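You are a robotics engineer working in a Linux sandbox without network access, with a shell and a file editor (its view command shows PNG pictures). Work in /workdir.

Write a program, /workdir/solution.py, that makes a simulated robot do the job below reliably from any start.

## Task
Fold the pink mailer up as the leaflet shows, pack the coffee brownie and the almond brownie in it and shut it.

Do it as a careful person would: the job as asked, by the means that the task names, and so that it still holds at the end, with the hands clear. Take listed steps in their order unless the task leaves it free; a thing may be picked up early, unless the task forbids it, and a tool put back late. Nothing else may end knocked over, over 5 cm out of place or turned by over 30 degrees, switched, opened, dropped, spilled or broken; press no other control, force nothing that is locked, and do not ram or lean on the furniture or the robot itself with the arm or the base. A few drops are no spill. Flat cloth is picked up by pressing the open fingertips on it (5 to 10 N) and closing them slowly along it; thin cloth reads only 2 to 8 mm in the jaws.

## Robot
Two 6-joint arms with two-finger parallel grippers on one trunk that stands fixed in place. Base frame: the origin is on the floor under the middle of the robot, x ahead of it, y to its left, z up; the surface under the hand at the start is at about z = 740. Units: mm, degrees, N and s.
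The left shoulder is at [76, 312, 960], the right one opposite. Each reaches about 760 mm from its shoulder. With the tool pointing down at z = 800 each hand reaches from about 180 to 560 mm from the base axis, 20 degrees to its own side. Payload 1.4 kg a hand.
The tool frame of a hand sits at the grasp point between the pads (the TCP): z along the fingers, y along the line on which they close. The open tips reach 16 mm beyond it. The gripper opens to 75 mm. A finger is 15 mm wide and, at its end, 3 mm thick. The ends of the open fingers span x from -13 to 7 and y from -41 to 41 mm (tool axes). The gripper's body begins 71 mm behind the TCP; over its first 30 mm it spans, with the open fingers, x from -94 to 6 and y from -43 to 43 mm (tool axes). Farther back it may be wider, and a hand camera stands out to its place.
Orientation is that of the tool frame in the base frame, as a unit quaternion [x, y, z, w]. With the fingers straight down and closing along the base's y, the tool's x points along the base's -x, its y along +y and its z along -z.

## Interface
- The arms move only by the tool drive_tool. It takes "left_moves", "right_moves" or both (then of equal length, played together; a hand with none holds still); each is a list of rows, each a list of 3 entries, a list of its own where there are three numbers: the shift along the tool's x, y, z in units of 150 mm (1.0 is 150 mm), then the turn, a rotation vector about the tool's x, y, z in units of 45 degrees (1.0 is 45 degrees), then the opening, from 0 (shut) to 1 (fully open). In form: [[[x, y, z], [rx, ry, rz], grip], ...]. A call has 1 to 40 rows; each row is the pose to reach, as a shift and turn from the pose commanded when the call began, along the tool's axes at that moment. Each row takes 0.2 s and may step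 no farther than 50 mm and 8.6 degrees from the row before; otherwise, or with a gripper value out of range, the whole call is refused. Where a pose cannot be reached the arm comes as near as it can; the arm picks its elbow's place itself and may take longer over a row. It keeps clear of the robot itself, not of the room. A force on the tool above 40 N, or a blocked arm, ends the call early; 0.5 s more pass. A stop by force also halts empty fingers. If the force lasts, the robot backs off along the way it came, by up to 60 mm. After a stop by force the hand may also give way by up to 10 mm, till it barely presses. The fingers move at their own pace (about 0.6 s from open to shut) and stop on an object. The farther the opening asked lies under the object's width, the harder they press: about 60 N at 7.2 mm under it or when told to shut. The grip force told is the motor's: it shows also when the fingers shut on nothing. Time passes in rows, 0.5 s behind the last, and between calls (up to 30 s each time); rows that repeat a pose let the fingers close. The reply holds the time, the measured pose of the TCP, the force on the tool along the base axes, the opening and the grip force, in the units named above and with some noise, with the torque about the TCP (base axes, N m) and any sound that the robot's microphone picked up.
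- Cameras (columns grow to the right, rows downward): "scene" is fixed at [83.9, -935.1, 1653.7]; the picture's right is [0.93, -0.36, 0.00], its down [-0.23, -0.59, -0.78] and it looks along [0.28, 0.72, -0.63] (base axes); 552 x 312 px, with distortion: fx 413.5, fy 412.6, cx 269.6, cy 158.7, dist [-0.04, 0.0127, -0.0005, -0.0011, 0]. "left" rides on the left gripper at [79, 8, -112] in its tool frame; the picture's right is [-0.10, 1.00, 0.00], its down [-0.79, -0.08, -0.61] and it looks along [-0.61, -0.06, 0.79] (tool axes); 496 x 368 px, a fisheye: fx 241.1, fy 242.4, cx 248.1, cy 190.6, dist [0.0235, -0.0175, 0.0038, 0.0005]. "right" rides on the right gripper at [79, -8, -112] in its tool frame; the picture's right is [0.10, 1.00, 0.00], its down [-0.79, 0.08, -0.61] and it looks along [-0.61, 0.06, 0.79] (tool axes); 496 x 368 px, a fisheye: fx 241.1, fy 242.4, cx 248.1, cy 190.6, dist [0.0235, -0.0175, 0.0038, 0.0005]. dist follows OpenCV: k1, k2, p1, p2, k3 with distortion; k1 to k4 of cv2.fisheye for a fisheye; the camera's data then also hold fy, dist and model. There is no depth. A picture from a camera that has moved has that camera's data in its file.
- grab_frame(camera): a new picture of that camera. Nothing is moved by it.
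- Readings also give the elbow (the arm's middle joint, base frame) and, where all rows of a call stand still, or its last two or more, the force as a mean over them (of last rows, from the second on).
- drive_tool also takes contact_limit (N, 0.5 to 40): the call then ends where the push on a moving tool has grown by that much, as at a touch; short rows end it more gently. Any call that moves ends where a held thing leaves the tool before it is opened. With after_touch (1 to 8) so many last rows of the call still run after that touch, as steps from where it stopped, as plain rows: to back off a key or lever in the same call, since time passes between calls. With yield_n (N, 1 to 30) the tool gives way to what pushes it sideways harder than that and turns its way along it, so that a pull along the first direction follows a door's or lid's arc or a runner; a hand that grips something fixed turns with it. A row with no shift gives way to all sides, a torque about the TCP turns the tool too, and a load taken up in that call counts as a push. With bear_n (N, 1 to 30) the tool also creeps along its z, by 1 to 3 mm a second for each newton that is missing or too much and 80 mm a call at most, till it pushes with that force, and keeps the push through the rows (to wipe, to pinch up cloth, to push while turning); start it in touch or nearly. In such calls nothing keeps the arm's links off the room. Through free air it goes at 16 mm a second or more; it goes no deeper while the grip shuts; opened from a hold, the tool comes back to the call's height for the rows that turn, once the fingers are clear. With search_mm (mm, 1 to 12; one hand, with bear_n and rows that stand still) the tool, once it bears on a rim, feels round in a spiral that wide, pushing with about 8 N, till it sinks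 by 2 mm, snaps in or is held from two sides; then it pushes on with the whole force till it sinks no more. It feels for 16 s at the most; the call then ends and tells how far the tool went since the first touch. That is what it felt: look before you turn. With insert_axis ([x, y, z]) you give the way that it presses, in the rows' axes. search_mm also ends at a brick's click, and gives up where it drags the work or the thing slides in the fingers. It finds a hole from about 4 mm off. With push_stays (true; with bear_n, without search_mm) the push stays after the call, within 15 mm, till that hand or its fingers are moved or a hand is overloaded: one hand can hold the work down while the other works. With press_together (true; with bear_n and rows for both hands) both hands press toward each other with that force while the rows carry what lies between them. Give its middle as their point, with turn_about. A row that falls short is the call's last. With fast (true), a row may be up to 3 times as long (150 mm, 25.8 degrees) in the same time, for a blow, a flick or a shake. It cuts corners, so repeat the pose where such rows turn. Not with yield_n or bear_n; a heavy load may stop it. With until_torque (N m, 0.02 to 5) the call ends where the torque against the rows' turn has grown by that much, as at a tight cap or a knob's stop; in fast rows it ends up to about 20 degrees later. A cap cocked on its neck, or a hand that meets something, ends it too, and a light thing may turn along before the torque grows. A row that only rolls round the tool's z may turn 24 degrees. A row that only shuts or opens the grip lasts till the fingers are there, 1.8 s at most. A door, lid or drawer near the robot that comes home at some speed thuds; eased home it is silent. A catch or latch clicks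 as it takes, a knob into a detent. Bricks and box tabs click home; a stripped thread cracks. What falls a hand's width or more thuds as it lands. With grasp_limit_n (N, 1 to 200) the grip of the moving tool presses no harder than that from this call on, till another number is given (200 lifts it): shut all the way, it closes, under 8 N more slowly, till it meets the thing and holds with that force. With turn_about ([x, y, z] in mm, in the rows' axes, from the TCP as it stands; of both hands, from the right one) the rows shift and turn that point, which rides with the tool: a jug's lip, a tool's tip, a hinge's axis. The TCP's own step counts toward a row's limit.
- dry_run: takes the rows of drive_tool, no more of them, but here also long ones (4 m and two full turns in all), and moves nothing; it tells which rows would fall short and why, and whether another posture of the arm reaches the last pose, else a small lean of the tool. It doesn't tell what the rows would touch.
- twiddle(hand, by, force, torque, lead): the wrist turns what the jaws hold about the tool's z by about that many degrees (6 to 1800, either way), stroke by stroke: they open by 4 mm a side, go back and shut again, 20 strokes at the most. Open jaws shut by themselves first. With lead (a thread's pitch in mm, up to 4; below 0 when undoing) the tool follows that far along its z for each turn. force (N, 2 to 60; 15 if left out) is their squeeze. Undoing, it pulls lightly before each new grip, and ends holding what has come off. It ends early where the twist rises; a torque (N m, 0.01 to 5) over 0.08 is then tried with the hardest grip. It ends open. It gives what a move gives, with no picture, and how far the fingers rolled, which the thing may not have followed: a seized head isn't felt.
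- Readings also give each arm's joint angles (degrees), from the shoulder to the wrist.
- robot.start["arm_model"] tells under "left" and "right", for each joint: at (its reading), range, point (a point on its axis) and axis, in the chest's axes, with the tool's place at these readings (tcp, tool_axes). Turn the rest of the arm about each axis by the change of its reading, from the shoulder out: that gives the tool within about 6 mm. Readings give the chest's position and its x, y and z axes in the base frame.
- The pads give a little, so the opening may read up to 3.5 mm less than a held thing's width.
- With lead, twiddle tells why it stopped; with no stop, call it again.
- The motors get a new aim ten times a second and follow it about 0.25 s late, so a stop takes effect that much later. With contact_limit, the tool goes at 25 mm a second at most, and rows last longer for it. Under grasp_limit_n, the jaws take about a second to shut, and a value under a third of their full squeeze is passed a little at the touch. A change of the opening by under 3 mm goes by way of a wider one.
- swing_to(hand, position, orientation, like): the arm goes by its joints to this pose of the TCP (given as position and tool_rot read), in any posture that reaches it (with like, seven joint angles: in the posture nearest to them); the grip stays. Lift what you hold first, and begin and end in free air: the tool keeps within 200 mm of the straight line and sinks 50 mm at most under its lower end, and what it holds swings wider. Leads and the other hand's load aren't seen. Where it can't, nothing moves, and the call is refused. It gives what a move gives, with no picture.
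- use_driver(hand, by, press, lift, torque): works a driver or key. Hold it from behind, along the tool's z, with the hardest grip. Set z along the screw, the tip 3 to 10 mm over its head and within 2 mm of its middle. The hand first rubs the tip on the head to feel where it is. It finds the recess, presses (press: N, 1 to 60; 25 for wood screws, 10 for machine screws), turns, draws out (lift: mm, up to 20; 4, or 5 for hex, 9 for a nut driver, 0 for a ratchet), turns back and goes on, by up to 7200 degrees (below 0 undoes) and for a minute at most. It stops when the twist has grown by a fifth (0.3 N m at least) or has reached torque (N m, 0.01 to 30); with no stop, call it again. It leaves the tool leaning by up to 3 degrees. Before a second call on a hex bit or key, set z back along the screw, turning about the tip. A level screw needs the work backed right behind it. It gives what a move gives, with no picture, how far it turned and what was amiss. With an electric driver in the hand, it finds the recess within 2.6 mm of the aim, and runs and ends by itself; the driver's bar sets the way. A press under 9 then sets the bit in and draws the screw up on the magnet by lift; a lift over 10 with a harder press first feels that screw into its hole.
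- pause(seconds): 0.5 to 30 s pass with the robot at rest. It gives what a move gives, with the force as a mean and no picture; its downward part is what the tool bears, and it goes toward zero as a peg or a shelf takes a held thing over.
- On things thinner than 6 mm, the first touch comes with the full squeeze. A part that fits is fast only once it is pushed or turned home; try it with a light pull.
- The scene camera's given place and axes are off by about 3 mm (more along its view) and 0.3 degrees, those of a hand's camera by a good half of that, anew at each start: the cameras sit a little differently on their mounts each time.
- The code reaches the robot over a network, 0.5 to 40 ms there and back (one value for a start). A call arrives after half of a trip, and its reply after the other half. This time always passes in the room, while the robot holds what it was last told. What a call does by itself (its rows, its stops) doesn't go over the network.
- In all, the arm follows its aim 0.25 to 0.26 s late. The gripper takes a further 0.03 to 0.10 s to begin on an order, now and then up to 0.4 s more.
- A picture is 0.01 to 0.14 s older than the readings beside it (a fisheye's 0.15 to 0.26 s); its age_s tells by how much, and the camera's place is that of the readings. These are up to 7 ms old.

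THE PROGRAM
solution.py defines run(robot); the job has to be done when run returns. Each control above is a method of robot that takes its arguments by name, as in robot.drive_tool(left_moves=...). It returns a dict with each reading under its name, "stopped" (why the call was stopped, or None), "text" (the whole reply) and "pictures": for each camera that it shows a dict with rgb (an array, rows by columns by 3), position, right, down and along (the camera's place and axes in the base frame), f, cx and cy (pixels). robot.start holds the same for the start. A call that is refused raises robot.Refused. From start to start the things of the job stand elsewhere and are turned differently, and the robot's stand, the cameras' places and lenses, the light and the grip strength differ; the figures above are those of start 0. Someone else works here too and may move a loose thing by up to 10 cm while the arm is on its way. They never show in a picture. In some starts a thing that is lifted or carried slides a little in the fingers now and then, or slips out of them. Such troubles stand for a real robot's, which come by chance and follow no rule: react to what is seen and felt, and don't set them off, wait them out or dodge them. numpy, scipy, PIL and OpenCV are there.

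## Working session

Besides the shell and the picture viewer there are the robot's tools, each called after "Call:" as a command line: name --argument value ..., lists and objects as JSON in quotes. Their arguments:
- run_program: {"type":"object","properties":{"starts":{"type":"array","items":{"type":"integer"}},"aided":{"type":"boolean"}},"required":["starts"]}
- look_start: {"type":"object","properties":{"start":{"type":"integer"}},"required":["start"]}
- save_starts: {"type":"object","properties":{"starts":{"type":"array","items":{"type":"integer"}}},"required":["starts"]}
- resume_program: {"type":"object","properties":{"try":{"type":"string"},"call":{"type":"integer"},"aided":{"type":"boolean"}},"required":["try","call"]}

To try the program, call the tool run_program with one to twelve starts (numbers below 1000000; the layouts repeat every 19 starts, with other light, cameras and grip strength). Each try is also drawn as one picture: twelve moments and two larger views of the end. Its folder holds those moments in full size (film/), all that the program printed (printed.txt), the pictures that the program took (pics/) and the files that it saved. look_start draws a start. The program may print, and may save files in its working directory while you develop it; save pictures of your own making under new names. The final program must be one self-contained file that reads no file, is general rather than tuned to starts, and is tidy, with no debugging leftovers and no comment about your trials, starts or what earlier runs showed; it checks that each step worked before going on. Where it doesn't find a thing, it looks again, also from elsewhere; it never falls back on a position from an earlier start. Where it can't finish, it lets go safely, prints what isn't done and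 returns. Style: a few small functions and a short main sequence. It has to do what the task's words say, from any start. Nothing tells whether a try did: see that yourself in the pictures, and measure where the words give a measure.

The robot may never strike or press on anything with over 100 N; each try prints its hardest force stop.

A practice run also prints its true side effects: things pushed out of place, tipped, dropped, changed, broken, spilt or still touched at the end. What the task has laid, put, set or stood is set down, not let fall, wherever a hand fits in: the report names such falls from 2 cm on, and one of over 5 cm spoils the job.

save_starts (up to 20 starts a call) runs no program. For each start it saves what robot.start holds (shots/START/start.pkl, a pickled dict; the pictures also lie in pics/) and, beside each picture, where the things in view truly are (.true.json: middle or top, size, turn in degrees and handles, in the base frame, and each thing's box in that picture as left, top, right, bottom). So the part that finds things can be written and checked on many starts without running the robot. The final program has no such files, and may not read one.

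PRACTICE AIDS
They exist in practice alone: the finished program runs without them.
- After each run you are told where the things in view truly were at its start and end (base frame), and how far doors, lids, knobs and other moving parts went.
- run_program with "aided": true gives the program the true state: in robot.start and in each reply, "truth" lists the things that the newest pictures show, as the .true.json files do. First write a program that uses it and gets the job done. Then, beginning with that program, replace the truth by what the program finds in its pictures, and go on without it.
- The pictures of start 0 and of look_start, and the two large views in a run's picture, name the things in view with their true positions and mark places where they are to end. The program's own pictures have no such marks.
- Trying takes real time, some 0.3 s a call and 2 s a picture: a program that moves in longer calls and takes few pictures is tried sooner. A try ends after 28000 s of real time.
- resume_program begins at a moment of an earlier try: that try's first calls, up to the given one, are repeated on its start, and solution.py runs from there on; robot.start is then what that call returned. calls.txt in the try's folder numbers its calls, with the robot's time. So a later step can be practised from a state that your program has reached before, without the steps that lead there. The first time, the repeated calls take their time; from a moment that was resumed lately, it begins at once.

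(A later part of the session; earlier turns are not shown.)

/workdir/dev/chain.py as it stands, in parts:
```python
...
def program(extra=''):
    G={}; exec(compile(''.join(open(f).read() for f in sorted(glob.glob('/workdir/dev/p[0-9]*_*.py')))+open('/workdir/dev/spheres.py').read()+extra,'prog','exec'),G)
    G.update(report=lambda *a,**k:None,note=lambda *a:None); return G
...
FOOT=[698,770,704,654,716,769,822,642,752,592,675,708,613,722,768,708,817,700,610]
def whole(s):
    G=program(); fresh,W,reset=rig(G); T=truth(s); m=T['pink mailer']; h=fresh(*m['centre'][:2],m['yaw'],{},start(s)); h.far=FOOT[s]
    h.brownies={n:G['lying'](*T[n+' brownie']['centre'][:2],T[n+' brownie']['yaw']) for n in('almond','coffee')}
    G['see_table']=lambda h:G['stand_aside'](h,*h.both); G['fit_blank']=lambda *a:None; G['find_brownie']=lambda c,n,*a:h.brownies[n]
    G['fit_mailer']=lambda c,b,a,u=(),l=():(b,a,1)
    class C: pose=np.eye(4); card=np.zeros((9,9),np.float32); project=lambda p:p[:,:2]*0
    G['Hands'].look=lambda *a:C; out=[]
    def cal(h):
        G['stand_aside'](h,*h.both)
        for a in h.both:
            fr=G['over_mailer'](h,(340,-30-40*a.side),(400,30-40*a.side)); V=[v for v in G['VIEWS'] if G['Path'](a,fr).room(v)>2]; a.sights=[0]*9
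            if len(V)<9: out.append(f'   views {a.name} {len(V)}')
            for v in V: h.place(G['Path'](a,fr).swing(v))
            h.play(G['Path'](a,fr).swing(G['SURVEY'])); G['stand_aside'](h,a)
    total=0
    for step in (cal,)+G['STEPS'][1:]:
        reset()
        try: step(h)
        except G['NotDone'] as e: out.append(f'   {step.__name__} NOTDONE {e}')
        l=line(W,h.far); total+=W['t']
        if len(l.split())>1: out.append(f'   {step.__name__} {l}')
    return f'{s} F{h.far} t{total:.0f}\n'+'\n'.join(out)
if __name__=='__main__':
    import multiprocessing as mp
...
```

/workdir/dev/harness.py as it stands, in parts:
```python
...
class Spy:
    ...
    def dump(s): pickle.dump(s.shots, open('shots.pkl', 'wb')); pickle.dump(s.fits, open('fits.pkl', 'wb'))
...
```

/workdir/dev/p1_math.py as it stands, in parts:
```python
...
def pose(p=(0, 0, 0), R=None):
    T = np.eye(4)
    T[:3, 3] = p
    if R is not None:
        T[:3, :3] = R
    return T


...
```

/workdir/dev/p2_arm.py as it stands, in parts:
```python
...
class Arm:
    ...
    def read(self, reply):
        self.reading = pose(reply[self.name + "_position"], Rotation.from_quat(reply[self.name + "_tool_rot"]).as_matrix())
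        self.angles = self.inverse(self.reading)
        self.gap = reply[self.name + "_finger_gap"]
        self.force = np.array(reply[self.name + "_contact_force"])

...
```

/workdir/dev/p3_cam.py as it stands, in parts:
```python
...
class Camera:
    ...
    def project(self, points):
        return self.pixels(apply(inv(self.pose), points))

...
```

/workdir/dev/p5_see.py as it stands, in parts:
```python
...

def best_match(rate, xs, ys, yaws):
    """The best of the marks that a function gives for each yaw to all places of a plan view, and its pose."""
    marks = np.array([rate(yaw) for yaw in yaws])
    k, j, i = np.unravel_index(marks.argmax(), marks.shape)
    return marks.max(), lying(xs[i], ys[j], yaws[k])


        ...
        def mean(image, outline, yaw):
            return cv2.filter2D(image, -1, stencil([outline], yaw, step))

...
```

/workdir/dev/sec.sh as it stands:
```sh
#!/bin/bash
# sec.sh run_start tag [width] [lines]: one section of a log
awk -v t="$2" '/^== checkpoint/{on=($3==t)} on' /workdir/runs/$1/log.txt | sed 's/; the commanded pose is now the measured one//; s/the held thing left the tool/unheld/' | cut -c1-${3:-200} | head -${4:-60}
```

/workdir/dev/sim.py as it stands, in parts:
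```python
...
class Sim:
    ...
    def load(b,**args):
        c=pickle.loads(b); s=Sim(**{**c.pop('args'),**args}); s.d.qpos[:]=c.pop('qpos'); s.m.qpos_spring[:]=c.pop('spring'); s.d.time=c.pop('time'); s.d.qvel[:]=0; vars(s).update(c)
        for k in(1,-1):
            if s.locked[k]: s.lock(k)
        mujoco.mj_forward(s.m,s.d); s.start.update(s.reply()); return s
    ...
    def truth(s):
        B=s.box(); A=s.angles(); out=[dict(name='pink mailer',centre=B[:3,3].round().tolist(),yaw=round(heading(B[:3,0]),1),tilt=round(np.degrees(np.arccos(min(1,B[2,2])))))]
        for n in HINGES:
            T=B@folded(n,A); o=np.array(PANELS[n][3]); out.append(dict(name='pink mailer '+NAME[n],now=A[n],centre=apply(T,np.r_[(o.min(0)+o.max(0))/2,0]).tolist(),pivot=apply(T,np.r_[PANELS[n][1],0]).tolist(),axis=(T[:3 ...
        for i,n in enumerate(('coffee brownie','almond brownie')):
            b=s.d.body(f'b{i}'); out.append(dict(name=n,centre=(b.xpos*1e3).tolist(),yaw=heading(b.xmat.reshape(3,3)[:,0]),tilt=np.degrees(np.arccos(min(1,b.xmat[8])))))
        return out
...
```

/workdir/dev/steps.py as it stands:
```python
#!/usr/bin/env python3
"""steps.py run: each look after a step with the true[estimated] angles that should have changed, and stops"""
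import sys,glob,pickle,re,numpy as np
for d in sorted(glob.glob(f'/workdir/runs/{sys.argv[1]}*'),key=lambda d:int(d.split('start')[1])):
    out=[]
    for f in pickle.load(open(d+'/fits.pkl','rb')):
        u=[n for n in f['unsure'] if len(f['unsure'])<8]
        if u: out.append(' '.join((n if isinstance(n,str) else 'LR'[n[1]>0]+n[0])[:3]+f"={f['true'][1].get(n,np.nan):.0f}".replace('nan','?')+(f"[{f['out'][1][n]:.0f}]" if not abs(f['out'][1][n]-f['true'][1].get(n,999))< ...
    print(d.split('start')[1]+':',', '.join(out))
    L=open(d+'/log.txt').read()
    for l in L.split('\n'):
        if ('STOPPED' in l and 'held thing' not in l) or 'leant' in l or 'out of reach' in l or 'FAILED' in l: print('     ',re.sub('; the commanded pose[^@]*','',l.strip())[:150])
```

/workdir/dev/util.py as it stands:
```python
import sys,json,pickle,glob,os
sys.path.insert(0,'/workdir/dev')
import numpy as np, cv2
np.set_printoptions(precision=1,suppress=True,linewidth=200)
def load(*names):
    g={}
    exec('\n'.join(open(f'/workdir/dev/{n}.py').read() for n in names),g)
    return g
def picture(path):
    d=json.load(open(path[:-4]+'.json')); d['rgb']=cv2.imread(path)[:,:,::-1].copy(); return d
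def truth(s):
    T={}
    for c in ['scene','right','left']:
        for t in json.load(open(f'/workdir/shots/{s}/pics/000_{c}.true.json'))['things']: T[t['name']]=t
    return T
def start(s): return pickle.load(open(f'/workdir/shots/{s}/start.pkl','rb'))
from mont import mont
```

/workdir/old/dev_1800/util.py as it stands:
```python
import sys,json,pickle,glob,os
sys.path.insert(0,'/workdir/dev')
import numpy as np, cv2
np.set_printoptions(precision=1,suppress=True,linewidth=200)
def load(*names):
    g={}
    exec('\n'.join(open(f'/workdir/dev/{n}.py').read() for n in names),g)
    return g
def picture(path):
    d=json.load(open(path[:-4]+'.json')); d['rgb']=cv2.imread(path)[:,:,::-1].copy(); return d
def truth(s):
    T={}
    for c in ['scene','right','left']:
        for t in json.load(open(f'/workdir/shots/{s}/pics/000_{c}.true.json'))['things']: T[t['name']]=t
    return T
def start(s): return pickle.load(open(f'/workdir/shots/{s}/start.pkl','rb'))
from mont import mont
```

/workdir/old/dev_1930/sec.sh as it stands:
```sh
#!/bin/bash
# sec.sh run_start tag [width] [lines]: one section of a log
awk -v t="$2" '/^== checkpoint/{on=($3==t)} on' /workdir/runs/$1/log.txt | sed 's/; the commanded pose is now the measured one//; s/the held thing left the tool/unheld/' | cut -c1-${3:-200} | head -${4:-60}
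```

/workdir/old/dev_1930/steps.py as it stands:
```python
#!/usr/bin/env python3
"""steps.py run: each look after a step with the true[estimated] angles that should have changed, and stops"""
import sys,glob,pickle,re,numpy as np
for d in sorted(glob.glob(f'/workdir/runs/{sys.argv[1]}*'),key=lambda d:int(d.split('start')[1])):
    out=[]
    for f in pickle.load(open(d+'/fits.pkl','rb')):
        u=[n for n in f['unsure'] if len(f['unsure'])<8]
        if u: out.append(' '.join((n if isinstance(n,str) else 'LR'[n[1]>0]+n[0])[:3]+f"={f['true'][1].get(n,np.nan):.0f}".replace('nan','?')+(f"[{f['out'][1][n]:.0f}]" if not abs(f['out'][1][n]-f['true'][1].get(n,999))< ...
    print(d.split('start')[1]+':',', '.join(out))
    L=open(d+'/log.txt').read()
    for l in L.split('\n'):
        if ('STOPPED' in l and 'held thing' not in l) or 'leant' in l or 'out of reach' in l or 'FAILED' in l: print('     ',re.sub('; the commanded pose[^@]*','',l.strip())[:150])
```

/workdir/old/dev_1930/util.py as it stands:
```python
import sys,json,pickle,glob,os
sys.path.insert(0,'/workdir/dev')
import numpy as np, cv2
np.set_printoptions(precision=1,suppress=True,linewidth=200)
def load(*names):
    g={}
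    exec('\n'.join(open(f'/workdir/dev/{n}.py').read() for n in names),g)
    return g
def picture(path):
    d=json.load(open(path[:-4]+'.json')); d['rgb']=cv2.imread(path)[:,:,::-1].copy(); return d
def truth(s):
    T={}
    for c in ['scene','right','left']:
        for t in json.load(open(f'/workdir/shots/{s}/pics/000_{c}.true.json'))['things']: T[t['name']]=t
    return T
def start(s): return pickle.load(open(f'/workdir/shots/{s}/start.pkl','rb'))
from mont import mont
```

```bash
cd /workdir/dev; python3 steps.py 049; for s in 0 2 5 6 7 8 9 12 13 16 18; do echo "$s: $(awk '/^== checkpoint raise_sides/{exit} /SUPERVISED/{print prev} {prev=$0}' ../runs/049_start$s/log.txt | cut -c1-150)"; done; for s in 0 7 12; do ./sec.sh 049_start$s pack_both 200 30 | grep "down\| fit\|err"; done
```

```text
0: bac=-0, bac=?[22], bac=?[40], bac=?[71], Lin=15, Rin=15, fro=?[0], fro=?[14], fro=?[76], Lfr=86 Lba=81, Rfr=91 Rba=81[90], lid=?[90] tuc=?[88]
      #288 STOPPED stopped in row 12 (right hand): the force on the tool passed its limit at 40 N (the readings are from after th @ lift:2<loosen_front:2<be
      #384 STOPPED stopped in row 10 (right hand): the force on the tool passed its limit at 40 N (the readings are from after th @ press_rim:3<lock_side:6<
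2: bac=?[22], bac=?[42], bac=?[68], Lin=14, Rin=15, fro=?[2], fro=?[17], fro=?[75], Lfr=90[85] Lba=81, Rfr=90[85] Rba=82[88], Rou=?[45] Rri=1[29] Rin=2[-4], Rou=76[60] Rri=15[2] Rin=7[30], Rou=42[-4] Rri=10[66] Rin=2[60]
      #210 t=406.0 ['the left forearm leant on something, up to 4 N'] @ push_back:20<finish_back:1<bend:5
      #211 t=412.2 ['the left forearm leant on something, up to 15 N'] @ push_back:25<finish_back:1<bend:5
      #212 t=414.3 ['the left forearm leant on something, up to 7 N'] @ push_back:26<finish_back:1<bend:5
      #360 t=743.6 ['the left forearm leant on something, up to 9 N'] @ roll_side:9<raise_side:9<raise_sides:1
      #361 t=745.4 ['the right forearm leant on something, up to 10 N'] @ lock_side:2<raise_side:10<raise_sides:1
      #362 t=747.7 ['the left forearm leant on something, up to 7 N'] @ press_rim:3<lock_side:3<raise_side:10
      #363 t=750.2 ['the left forearm leant on something, up to 6 N'] @ press_rim:3<lock_side:6<raise_side:10
      #364 t=754.4 ['the left forearm leant on something, up to 8 N'] @ lock_side:7<raise_side:10<raise_sides:1
      #419 STOPPED stopped in row 8 (right hand): the arm was blocked@ press_rim:3<lock_side:3<raise_side:10
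      #432 STOPPED stopped in row 20 (left hand): the arm was blocked (arm near the robot's body)@ square_walls:12<raise_side:6<raise_sides:1
      #432 t=930.1 ["left hand out of reach, approached as far as the arm can: row 20 (row 20: the arm would meet the robot's body; short by 21.0 mm and 5.0
      #433 t=932.8 ['the left forearm leant on something, up to 13 N'] @ withdraw:4<raise_side:13<raise_sides:1
      FAILED NotDone('the right side wall did not click home') @ raise_side:1439<raise_sides:1443<steps:1591
3: 
      FAILED NotDone('the coffee brownie could not be moved out of the way') @ clear_away:1235<clear_table:1379<steps:1591
5: bac=22, bac=?[40], bac=?[69], Lin=14, Rin=15, fro=?[19], fro=?[75], Lfr=90 Lba=83, Rfr=91 Rba=81[90], Lou=?[47] Lri=39[5] Lin=24[60], lid=-14[12] tuc=93[56]
      #499 STOPPED stopped in row 12 (right hand): the arm was blocked (hand on something outside)@ press_rim:3<lock_side:13<raise_side:10
      #504 STOPPED stopped in row 11 (right hand): the arm was blocked (hand on something outside)@ press_rim:3<lock_side:13<raise_side:10
      #528 STOPPED stopped in row 6 (left hand): the arm was blocked@ lock_side:2<raise_side:10<raise_sides:2
      #542 t=1083.0 ['left hand out of reach, approached as far as the arm can: row 13 (row 13: joint 4 at its end (1 is at the shoulder); short by 7.0 mm a
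      #561 STOPPED stopped in row 9 (left hand): the force on the tool passed its limit at 40 N (the readings are from after the  @ press_rim:3<lock_side:13
      #563 STOPPED stopped in row 10 (left hand): the arm was blocked@ press_rim:3<lock_side:13<raise_side:10
      #638 t=1257.2 ['left hand out of reach, approached as far as the arm can: row 7 (row 7: joint 4 at its end (1 is at the shoulder); short by 8.0 mm and
6: bac=?[21], bac=?[43], bac=52[73], bac=?[66], Lin=12, Rin=19, fro=?[19], fro=?[76], Lfr=91 Lba=79[85], Rfr=91 Rba=77[85], Rou=49[62] Rri=82[39] Rin=98[46], Lou=9 Lri=?[-4] Lin=?[24], Lou=10 Lri=?[7] Lin=?[-1], Lou=10[30] Lri=?[51] Lin=?[60]
      #186 STOPPED stopped in row 30 (left hand): the force on the tool passed its limit at 40 N (the readings are from after the @ push_back:20<finish_back
      #365 t=740.6 ['the left forearm leant on something, up to 7 N'] @ roll_side:9<raise_side:9<raise_sides:1
      #370 STOPPED stopped in row 14 (right hand): the force on the tool passed its limit at 40 N (the readings are from after th @ lock_side:7<raise_side:1
      #425 STOPPED stopped in row 22 (left hand): the force on the tool passed its limit at 40 N (the readings are from after the @ roll_side:9<raise_side:9
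      #439 STOPPED stopped in row 14 (left hand): the force on the tool passed its limit at 40 N (the readings are from after the @ fold_ear:13<raise_side:8
      #440 t=927.7 ['left hand out of reach, approached as far as the arm can: row 8 (row 8: joint 4 at its end (1 is at the shoulder); short by 15.0 mm and
      #460 t=965.1 ['left hand out of reach, approached as far as the arm can: row 13 (row 13: the arm would meet the other arm; short by 3.0 mm and 0.0 deg
      #462 t=966.6 ["left hand out of reach, approached as far as the arm can: row 1 (row 1: the arm can't take that pose from this posture; short by 8.0 mm
      #464 t=968.1 ["left hand out of reach, approached as far as the arm can: row 1 (row 1: the arm can't take that pose from this posture; short by 7.0 mm
      #475 STOPPED stopped in row 33 (left hand): the force on the tool passed its limit at 40 N (the readings are from after the @ roll_side:9<raise_side:9
      FAILED NotDone('the left side wall did not click home') @ raise_side:1439<raise_sides:1444<steps:1591
7: bac=?[22], bac=?[43], bac=?[63], Lin=14, Rin=14, fro=?[18], fro=?[75], Lfr=89 Lba=80[85], Rfr=89 Rba=81[90], lid=?[92] tuc=?[88]
      #335 t=680.9 ['the left forearm leant on something, up to 5 N'] @ roll_side:9<raise_side:9<raise_sides:1
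      #339 STOPPED stopped in row 10 (right hand): the arm was blocked@ press_rim:3<lock_side:6<raise_side:10
      #343 STOPPED stopped in row 11 (right hand): the arm was blocked@ press_rim:3<lock_side:13<raise_side:10
      #347 STOPPED stopped in row 12 (right hand): the arm was blocked@ press_rim:3<lock_side:13<raise_side:10
8: bac=21, bac=?[40], bac=?[66], Lin=14, Rin=15, fro=?[18], fro=?[74], Lfr=86 Lba=80[86], Rfr=90 Rba=79[85], Rou=8[74] Rri=6[60] Rin=76[60], Rou=7[81] Rri=6[60] Rin=79[60], Rou=10 Rri=6[24] Rin=79[64]
      #297 t=630.9 ['the left forearm leant on something, up to 10 N'] @ roll_side:9<raise_side:9<raise_sides:1
      #419 STOPPED stopped in row 12 (right hand): the arm was blocked (hand on something outside)@ press_rim:3<lock_side:13<raise_side:10
      #421 STOPPED stopped in row 12 (right hand): the arm was blocked (hand on something outside)@ press_rim:3<lock_side:13<raise_side:10
      #423 STOPPED stopped in row 11 (right hand): the arm was blocked (hand on something outside)@ press_rim:3<lock_side:13<raise_side:10
      #425 STOPPED stopped in row 12 (right hand): the arm was blocked (hand on something outside)@ press_rim:3<lock_side:13<raise_side:10
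      #429 STOPPED stopped in row 11 (right hand): the arm was blocked (hand on something outside)@ press_rim:3<lock_side:13<raise_side:10
      #433 STOPPED stopped in row 12 (right hand): the arm was blocked (hand on something outside)@ press_rim:3<lock_side:13<raise_side:10
      #437 STOPPED stopped in row 11 (right hand): the arm was blocked (hand on something outside)@ press_rim:3<lock_side:13<raise_side:10
      #439 STOPPED stopped in row 12 (right hand): the arm was blocked (hand on something outside)@ press_rim:3<lock_side:13<raise_side:10
      FAILED NotDone('the right side wall did not click home') @ raise_side:1439<raise_sides:1443<steps:1591
9: bac=22, bac=?[42], bac=?[73], Lin=14, Rin=15, fro=?[17], fro=?[75], Lfr=87 Lba=80, Rfr=90[85] Rba=80, Rou=?[87] Rri=1[-7] Rin=3[10], Rou=?[38] Rri=28[-8] Rin=25[18], Rou=?[67] Rri=26[5] Rin=23[30]
      #428 t=817.6 ['the left forearm leant on something, up to 12 N'] @ roll_side:9<raise_side:9<raise_sides:1
      #429 t=819.4 ['the left forearm leant on something, up to 10 N'] @ lock_side:2<raise_side:10<raise_sides:1
      #430 t=821.5 ['the left forearm leant on something, up to 12 N'] @ press_rim:3<lock_side:3<raise_side:10
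      #431 t=824.1 ['the left forearm leant on something, up to 9 N'] @ press_rim:3<lock_side:6<raise_side:10
      #432 t=828.2 ['the left forearm leant on something, up to 8 N'] @ lock_side:7<raise_side:10<raise_sides:1
      #484 STOPPED stopped in row 8 (right hand): the arm was blocked (hand on something outside)@ press_rim:3<lock_side:3<raise_side:10
      #515 STOPPED stopped in row 5 (right hand): the force on the tool passed its limit at 40 N (the readings are from after the @ roll_side:9<raise_side:9
      FAILED NotDone('the right side wall did not click home') @ raise_side:1439<raise_sides:1443<steps:1591
12: bac=21, bac=?[48], bac=?[68], Lin=15, Rin=15, fro=?[18], fro=?[75], Lfr=89 Lba=81, Rfr=90 Rba=79[90], lid=?[91] tuc=?[88]
      #255 t=469.1 ['the left forearm leant on something, up to 9 N'] @ push_back:25<finish_back:1<bend:5
      #428 STOPPED stopped in row 12 (left hand): the arm was blocked@ press_rim:3<lock_side:13<raise_side:10
13: bac=0, bac=0, bac=21, bac=?[44], bac=?[69], Lin=15, Rin=15, fro=?[19], fro=?[76], Lfr=-1 Lba=1, Lfr=-1 Lba=42[85], Lfr=89 Lba=78[86], Rfr=88 Rba=83, Rou=1[67] Rri=1[60] Rin=20[60], Lou=?[0] Lri=?[19] Lin=22[60], Lou=?[0] Lri=?[21] Lin=21[60], Lou=?[0] Lri=?[40] Lin=22[59]
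      #301 STOPPED stopped in row 10 (left hand): the force on the tool passed its limit at 40 N (the readings are from after the @ fold_ear:17<fold_ears:2<
      #317 t=622.1 ["left hand out of reach, approached as far as the arm can: row 1 (row 1: the arm can't take that pose from this posture; short by 18.0 m
      #397 STOPPED stopped in row 5 (right hand): the force on the tool passed its limit at 40 N (the readings are from after the @ roll_side:9<raise_side:9
      #515 STOPPED stopped in row 12 (left hand): the arm was blocked@ press_rim:3<lock_side:13<raise_side:10
      #519 STOPPED stopped in row 11 (left hand): the arm was blocked@ press_rim:3<lock_side:13<raise_side:10
      #525 STOPPED stopped in row 11 (left hand): the arm was blocked@ press_rim:3<lock_side:13<raise_side:10
      #529 STOPPED stopped in row 12 (left hand): the arm was blocked@ press_rim:3<lock_side:13<raise_side:10
      #533 STOPPED stopped in row 11 (left hand): the arm was blocked@ press_rim:3<lock_side:13<raise_side:10
      #564 STOPPED stopped in row 1 (left hand): the force on the tool passed its limit at 40 N (the readings are from after the  @ press_rim:3<lock_side:13
      #568 STOPPED stopped in row 12 (left hand): the arm was blocked@ press_rim:3<lock_side:13<raise_side:10
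      #582 STOPPED stopped in row 12 (left hand): the arm was blocked@ press_rim:3<lock_side:13<raise_side:10
      #590 STOPPED stopped in row 12 (left hand): the arm was blocked@ press_rim:3<lock_side:13<raise_side:10
      FAILED NotDone('the left side wall did not click home') @ raise_side:1439<raise_sides:1444<steps:1591
16: bac=0, bac=21, bac=?[41], bac=?[68], Lin=14, Rin=15, fro=?[18], fro=?[77], Lfr=89 Lba=79, Rfr=91[85] Rba=80[85], Rou=?[42] Rri=1[16] Rin=2[12], Rou=52[65] Rri=38[14] Rin=13[27], Rou=54 Rri=38[4] Rin=12[58]
      #330 t=701.1 ['the left forearm leant on something, up to 9 N'] @ roll_side:9<raise_side:9<raise_sides:1
      #331 t=702.9 ['the left forearm leant on something, up to 9 N'] @ lock_side:2<raise_side:10<raise_sides:1
      #332 t=705.0 ['the left forearm leant on something, up to 8 N'] @ press_rim:3<lock_side:3<raise_side:10
      #333 t=707.6 ['the left forearm leant on something, up to 7 N'] @ press_rim:3<lock_side:6<raise_side:10
      #334 t=711.7 ['the left forearm leant on something, up to 7 N'] @ lock_side:7<raise_side:10<raise_sides:1
      #384 STOPPED stopped in row 8 (right hand): the arm was blocked (hand on something outside)@ press_rim:3<lock_side:3<raise_side:10
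      #422 STOPPED stopped in row 12 (right hand): the arm was blocked (hand on something outside)@ press_rim:3<lock_side:13<raise_side:10
      #428 STOPPED stopped in row 12 (right hand): the arm was blocked (hand on something outside)@ press_rim:3<lock_side:13<raise_side:10
      #430 STOPPED stopped in row 12 (right hand): the arm was blocked (hand on something outside)@ press_rim:3<lock_side:13<raise_side:10
      #438 STOPPED stopped in row 12 (right hand): the arm was blocked (hand on something outside)@ press_rim:3<lock_side:13<raise_side:10
      #442 STOPPED stopped in row 12 (right hand): the arm was blocked (hand on something outside)@ press_rim:3<lock_side:13<raise_side:10
      #444 STOPPED stopped in row 12 (right hand): the arm was blocked (hand on something outside)@ press_rim:3<lock_side:13<raise_side:10
      FAILED NotDone('the right side wall did not click home') @ raise_side:1439<raise_sides:1443<steps:1591
18: bac=17, bac=?[46], bac=?[71], Lin=14, Rin=15, fro=?[18], fro=?[76], Lfr=87 Lba=82, Rfr=91[86] Rba=80[85], Rou=?[44] Rri=1[-7] Rin=2[34], Rou=45 Rri=7[-8] Rin=10[42], Rou=35[46] Rri=28[57] Rin=10[61]
      #147 STOPPED stopped in row 27 (right hand): the arm was blocked@ lift:6<loosen_back:2<bend:5
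      #248 t=457.4 ['the left forearm leant on something, up to 12 N'] @ push_back:25<finish_back:1<bend:5
      #249 t=459.6 ['the left forearm leant on something, up to 8 N'] @ push_back:26<finish_back:1<bend:5
      #399 t=783.8 ['the left forearm leant on something, up to 10 N'] @ roll_side:9<raise_side:9<raise_sides:1
      #400 t=785.6 ['the right forearm leant on something, up to 9 N'] @ lock_side:2<raise_side:10<raise_sides:1
      #401 t=787.9 ['the left forearm leant on something, up to 8 N'] @ press_rim:3<lock_side:3<raise_side:10
      #402 t=790.5 ['the left forearm leant on something, up to 10 N'] @ press_rim:3<lock_side:6<raise_side:10
      #403 t=794.6 ['the left forearm leant on something, up to 8 N'] @ lock_side:7<raise_side:10<raise_sides:1
      #455 STOPPED stopped in row 6 (right hand): the force on the tool passed its limit at 40 N (the readings are from after the @ lock_side:2<raise_side:1
      #486 STOPPED stopped in row 8 (right hand): the arm was blocked@ press_rim:3<lock_side:3<raise_side:10
      FAILED NotDone('the right side wall did not click home') @ raise_side:1439<raise_sides:1443<steps:1591
0: 
2: 
5: 
6: #192 fit 0.76 0.2s true(348,22,-138) err(-41.7,-81.6,33.4) B=52[73] Lid=1[-6]
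#197 fit 0.97 1.6s true(348,22,-138) err(-1.0,-0.4,-0.0) F=0[4] B=52 Lid=1[-6] Tk=-0[12] Rw=1[10] Rr=1[4] Lw=0[4]
7: 
8: 
9: 
12: 
13: #332 fit 0.98 0.7s true(409,-17,-86) err(-1.4,0.9,-0.4) Rbe=5[0] Ri=15 Lbe=42[85] Li=15
16: 
18: 
#437 almond true (377,-452,750,0,0) err [ 3.5 -3.   0. ] mark 0.38
#442 almond true (377,-452,750,0,0) err [ 1.5 -3.   0. ] mark 0.37
#451 down:  | r tip(3,27,15) off(4,-4,1) F(-1,1,-3) g40
#457 fit 0.97 0.2s true(443,-11,-93) err(-1.5,0.3,0.2) Rfe=90 Ro=90 Rr=89 Ri=90 Lfe=90 Lbe=90 Lo=90 Lr=89 Li=90
#461 almond true (472,-21,753,87,0) err [ 1.   2.1 -1.5] mark 0.42
#466 coffee true (387,439,750,-180,0) err [-1.5  1.   1.5] mark 0.22
#472 coffee true (387,439,750,-180,0) err [5.5 1.  0. ] mark 0.22
#481 down:  | l tip(-1,-20,9) off(-2,-1,-5) F(0,0,0) g40
#487 fit 0.96 0.2s true(443,-11,-93) err(0.0,-0.2,0.7) Rfe=90 Rbe=90 Ro=90 Rr=89 Ri=90 Lfe=90 Lo=90 Lr=89 Li=90
#491 coffee true (424,-9,753,87,0) err [ 1.  -0.6  0. ] mark 0.19
#389 almond true (388,-446,750,0,0) err [-2.  -2.3  0. ] mark 0.39
#393 almond true (388,-446,750,0,0) err [-2.  -2.3  0. ] mark 0.37
#401 down:  | r tip(0,30,22) off(2,0,8) F(-1,1,-5) g39
#408 fit 0.97 0.1s true(461,-8,-98) err(-0.1,0.8,-0.3) Rfe=90 Rbe=90 Ro=90 Rr=83[90] Ri=96[90] Lfe=90 Lo=90 Lr=81[90]
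#412 almond true (489,-14,753,82,0) err [0.6 0.7 1. ] mark 0.43
#417 coffee true (383,440,750,2,0) err [ 2.9  1.8 -0.5] mark 0.29
#423 coffee true (383,440,750,2,0) err [ 3.9  0.8 -0.5] mark 0.23
#436 down:  | l tip(0,-20,16) off(-1,-1,2) F(0,0,-3) g40
#442 fit 0.98 0.2s true(461,-8,-98) err(0.3,1.8,-0.3) Rfe=90 Rbe=90 Ro=90 Rr=83[90] Ri=96[90] Lfe=90 Lo=90 Lr=81[90]
#447 coffee true (443,-2,753,-99,0) err [ 1.7 -0.1  0.5] mark 0.36
#460 almond true (374,-457,750,180,0) err [2.  0.7 0. ] mark 0.38
#464 almond true (374,-457,750,180,0) err [ 2.  -0.3  0. ] mark 0.36
#472 down:  | r tip(5,29,14) off(5,-2,0) F(-1,0,-3) g40
#478 fit 0.97 0.2s true(440,-7,-91) err(-0.1,-1.9,-0.3) Rfe=90 Ro=90 Rr=83[90] Lfe=90 Lbe=90 Lo=90 Lr=80[90] Li=100[90]
#482 almond true (462,-22,753,-91,0) err [ 0.1  1.6 -0.5] mark 0.43
#487 coffee true (376,431,750,-1,0) err [ 0.1 -0.3  1. ] mark 0.3
#493 coffee true (376,431,750,-1,0) err [ 0.1 -0.3 -0.5] mark 0.24
#504 down:  | l tip(-8,-26,12) off(-8,-6,-2) F(1,1,-2) g40
#510 fit 0.96 0.2s true(440,-7,-91) err(1.0,-2.9,0.2) Rfe=90 Rbe=90 Ro=90 Rr=83[90] Ri=96[90] Lfe=90 Lo=90 Lr=80[90] Li=100[90]
#514 coffee true (406,-11,753,-90,0) err [ 2.   1.7 -1.5] mark 0.44
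```

```bash
cd /workdir/dev
python3 - <<'EOF'
import pickle,cv2,numpy as np
S={s['n']:s for s in pickle.load(open('/workdir/runs/049_start3/shots.pkl','rb'))}
cv2.imwrite('/workdir/v/m.png',np.hstack([S[n]['pic']['rgb'] for n in(99,103,107)])[...,::-1])
EOF
```

```text
(no output)
```

View /workdir/v/m.png

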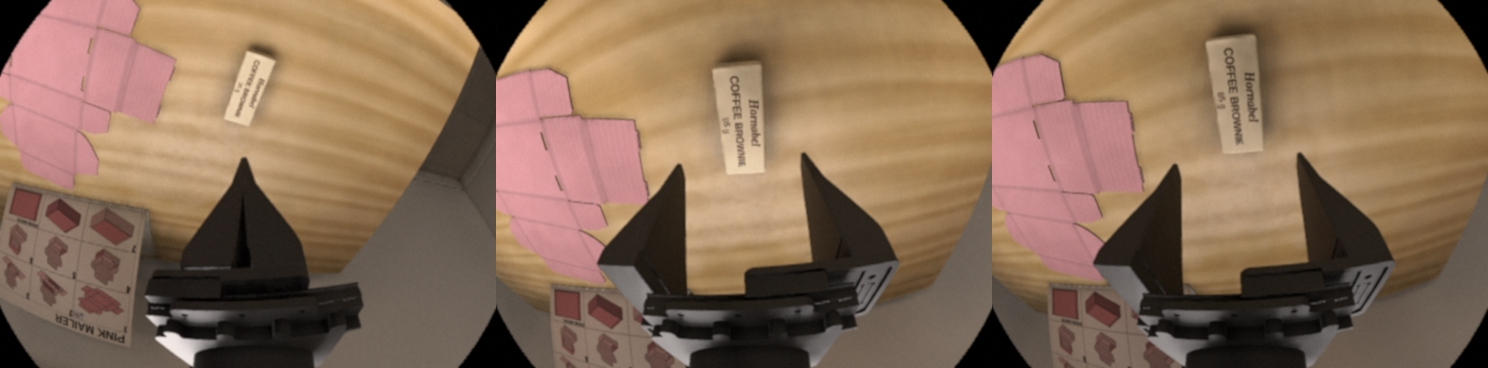

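```bash
cd /workdir/dev; cat > mkset.py <<'EOF'
"""dataset of pictures for the brownie finder"""
import pickle,glob,sys,numpy as np
from chain import program,FOOT
P=program(); D=[]
for d in sorted(glob.glob('/workdir/runs/04[789]_*')+glob.glob('/workdir/runs/05[2-9]_*')):
    try: S=pickle.load(open(d+'/shots.pkl','rb')); F=pickle.load(open(d+'/fits.pkl','rb'))
    except Exception as e: continue
    off=F[-1]['off']; s0=int(d.split('start')[1]); k=0; known={}
    for s in S:
        at=s['at']; T={n:s['truth'].get(n+' brownie') for n in('almond','coffee')}
        kind='close' if at.startswith('pick') else 'view' if at.startswith('find:') else 'scene' if at.startswith('see_table') else 'other'
        if kind=='other':
            k+=1
            if k%14 or s['cam']=='scene': continue
        O=np.eye(4) if s['cam']=='scene' else off
        D.append(dict(run=d.split('/')[-1],n=s['n'],kind=kind,pic=s['pic'],pose=s['pose'],far=FOOT[s0%19],true={n:t and np.r_[P['apply'](O,t['centre']),t['yaw'],t['tilt']] for n,t in T.items()},tool=s['tools'].get(s['cam'],[None])[0],box=s['box']))
for s in range(19):
    for k in [s]+[int(p.split('/')[-1]) for p in glob.glob('/workdir/shots/*') if p.split('/')[-1].isdigit() and int(p.split('/')[-1])%19==s and int(p.split('/')[-1])>18]:
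        try:
            from util import start,truth
            st=start(k); T=truth(k)
        except Exception as e: continue
        D.append(dict(run=f'shot{k}',n=0,kind='scene',pic=st['pictures']['scene'],pose=None,far=FOOT[s],true={n:np.r_[T[n+' brownie']['centre'],T[n+' brownie']['yaw'],0] if n+' brownie' in T else None for n in('almond','coffee')},tool=None,box=None))
pickle.dump(D,open('/workdir/v/set.pkl','wb'))
import collections; print(collections.Counter((d['kind'],d['true']['almond'] is not None,d['true']['coffee'] is not None) for d in D))
EOF
python3 mkset.py; ls ../shots | wc -l
```

```text
19Traceback (most recent call last):
  File "/workdir/dev/mkset.py", line 8, in <module>
    off=F[-1]['off']; s0=int(d.split('start')[1]); k=0; known={}
        ~~~~~^^^^^^^
KeyError: 'off'
```

```bash
cd /workdir/dev; sed -i "s/off=F\[-1\]\['off'\]; s0=/off=F[-1].get('off') if F else None\n    if off is None: continue\n    s0=/" mkset.py; python3 mkset.py; cat > t8.py <<'EOF'
import pickle,sys,numpy as np,multiprocessing as mp,time
from chain import program
P=program(open(sys.argv[1]).read() if len(sys.argv)>1 else ''); D=pickle.load(open('/workdir/v/set.pkl','rb'))
def one(job):
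    i,name=job; d=D[i]; c=P['Camera'](d['pic']); marks=[]
    if d['pose'] is not None: c.pose=d['pose']
    P['note']=lambda *a: marks.append(a[1]); t=d['true'][name]
    if d['kind']=='scene': near,reach=[450,0],620
    else:
        v=c.pose[:3,2]; near=(c.pose[:3,3]+v*(740-c.pose[2,3])/v[2])[:2]; reach=130 if d['kind']=='close' else 260
        if t is not None and d['kind']!='other' and np.linalg.norm(t[:2]-near)<reach: near=t[:2]+[20,-15]
    bm=P['best_match']; got=[]
    def spy(*a): r=bm(*a); got.append(r[1]); return r
    P['best_match']=spy; t0=time.process_time(); out=P['find_brownie'](c,name,near,reach,d['far']); P['best_match']=bm; g=got[-1]
    if t is None: return i,name,'neg',marks[-1],None,out is not None,g[:2,3],time.process_time()-t0
    e=np.r_[P['turn'](P['Z']*-t[3])[:2,:2]@(g[:2,3]-t[:2]),(P['heading'](g[:,0])-t[3]+90)%180-90]
    px=c.project(P['apply'](P['lying'](t[0],t[1],t[3]),[[50,0,18],[-50,0,18]])); H,W=c.card.shape
    vis=(px>8).all() and (px<[W-8,H-8]).all() and np.linalg.norm(t[:2]-near)<reach and t[2]<756 and t[4]<10
    ok=abs(e[0])<(20 if d['kind']=='scene' else 10) and abs(e[1])<(15 if d['kind']=='scene' else 8)
    return i,name,('hit' if ok else 'miss' if vis and d['kind']!='other' else 'neg'),marks[-1],e,out is not None,g[:2,3],time.process_time()-t0
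if __name__=='__main__':
    names=sys.argv[2:] or ['coffee']
    with mp.Pool(2) as p: R=p.map(one,[(i,n) for i in range(len(D)) for n in names])
    for name in names:
      for kind in('scene','view','close','other'):
        r=[x for x in R if D[x[0]]['kind']==kind and x[1]==name]; H=[x for x in r if x[2]=='hit']; M=[x for x in r if x[2]=='miss']; N=[x for x in r if x[2]=='neg']
        lab=lambda x:f"{D[x[0]]['run'].replace('_start','/')}#{D[x[0]]['n']}:{x[3]:.2f}"
        print(name,kind,'hits',len(H),'lowest',[lab(x) for x in sorted(H,key=lambda x:x[3])[:4]],'rms',np.round(np.sqrt(np.mean([x[4]**2 for x in H],0)),1) if H else '','| rejected',sum(not x[5] for x in H))
        print('    miss',len(M),[lab(x)+str(np.round(x[4]).astype(int).tolist()) for x in M[:5]],'| neg',len(N),[lab(x) for x in sorted(N,key=lambda x:-x[3])[:4]],'accepted',sum(x[5] for x in N+M),f't{np.mean([x[7] for x in r]):.2f}')
EOF
time python3 t8.py
```

```text
Counter({('view', True, True): 143, ('other', True, True): 76, ('close', True, True): 68, ('scene', True, True): 65})
coffee scene hits 58 lowest ['shot4#0:0.13', 'shot10#0:0.13', 'shot2#0:0.16', '048/13#81:0.17'] rms [6.2 4.5 3.4] | rejected 0
    miss 7 ['048/12#5:0.19[-10, 24, 0]', '048/12#79:0.19[-10, 24, 0]', '049/12#5:0.19[-10, 24, 0]', '049/12#76:0.19[-11, 23, 0]', 'shot7#0:0.07[117, 29, -44]'] | neg 0 [] accepted 6 t1.83
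coffee view hits 50 lowest ['048/14#478:0.12', '048/14#481:0.12', '049/0#491:0.17', '049/3#99:0.19'] rms [2.7 2.5 1.2] | rejected 2
    miss 0 [] | neg 93 ['048/1#474:0.18', '048/4#472:0.12', '049/2#106:0.12', '048/1#98:0.11'] accepted 1 t0.67
coffee close hits 22 lowest ['048/1#430:0.14', '048/1#443:0.14', '048/1#456:0.14', '049/5#611:0.18'] rms [3.1 1.7 1.5] | rejected 0
    miss 12 ['049/3#103:0.11[24, 0, 0]', '049/3#107:0.08[72, -7, -12]', '049/3#115:0.11[27, -3, -9]', '049/3#118:0.09[72, -4, -8]', '049/3#124:0.11[30, -3, -9]'] | neg 34 ['048/13#89:0.12', '049/13#89:0.12', '048/4#390:0.10', '049/18#87:0.10'] accepted 12 t0.37
coffee other hits 6 lowest ['049/8#264:0.13', '049/18#181:0.14', '049/9#180:0.14', '049/2#186:0.15'] rms [3.8 2.5 7.5] | rejected 2
    miss 0 [] | neg 70 ['049/12#261:0.15', '049/7#166:0.14', '049/0#178:0.13', '049/12#169:0.13'] accepted 2 t0.68
real	4m6.695s
user	5m1.167s
sys	0m2.197s
```

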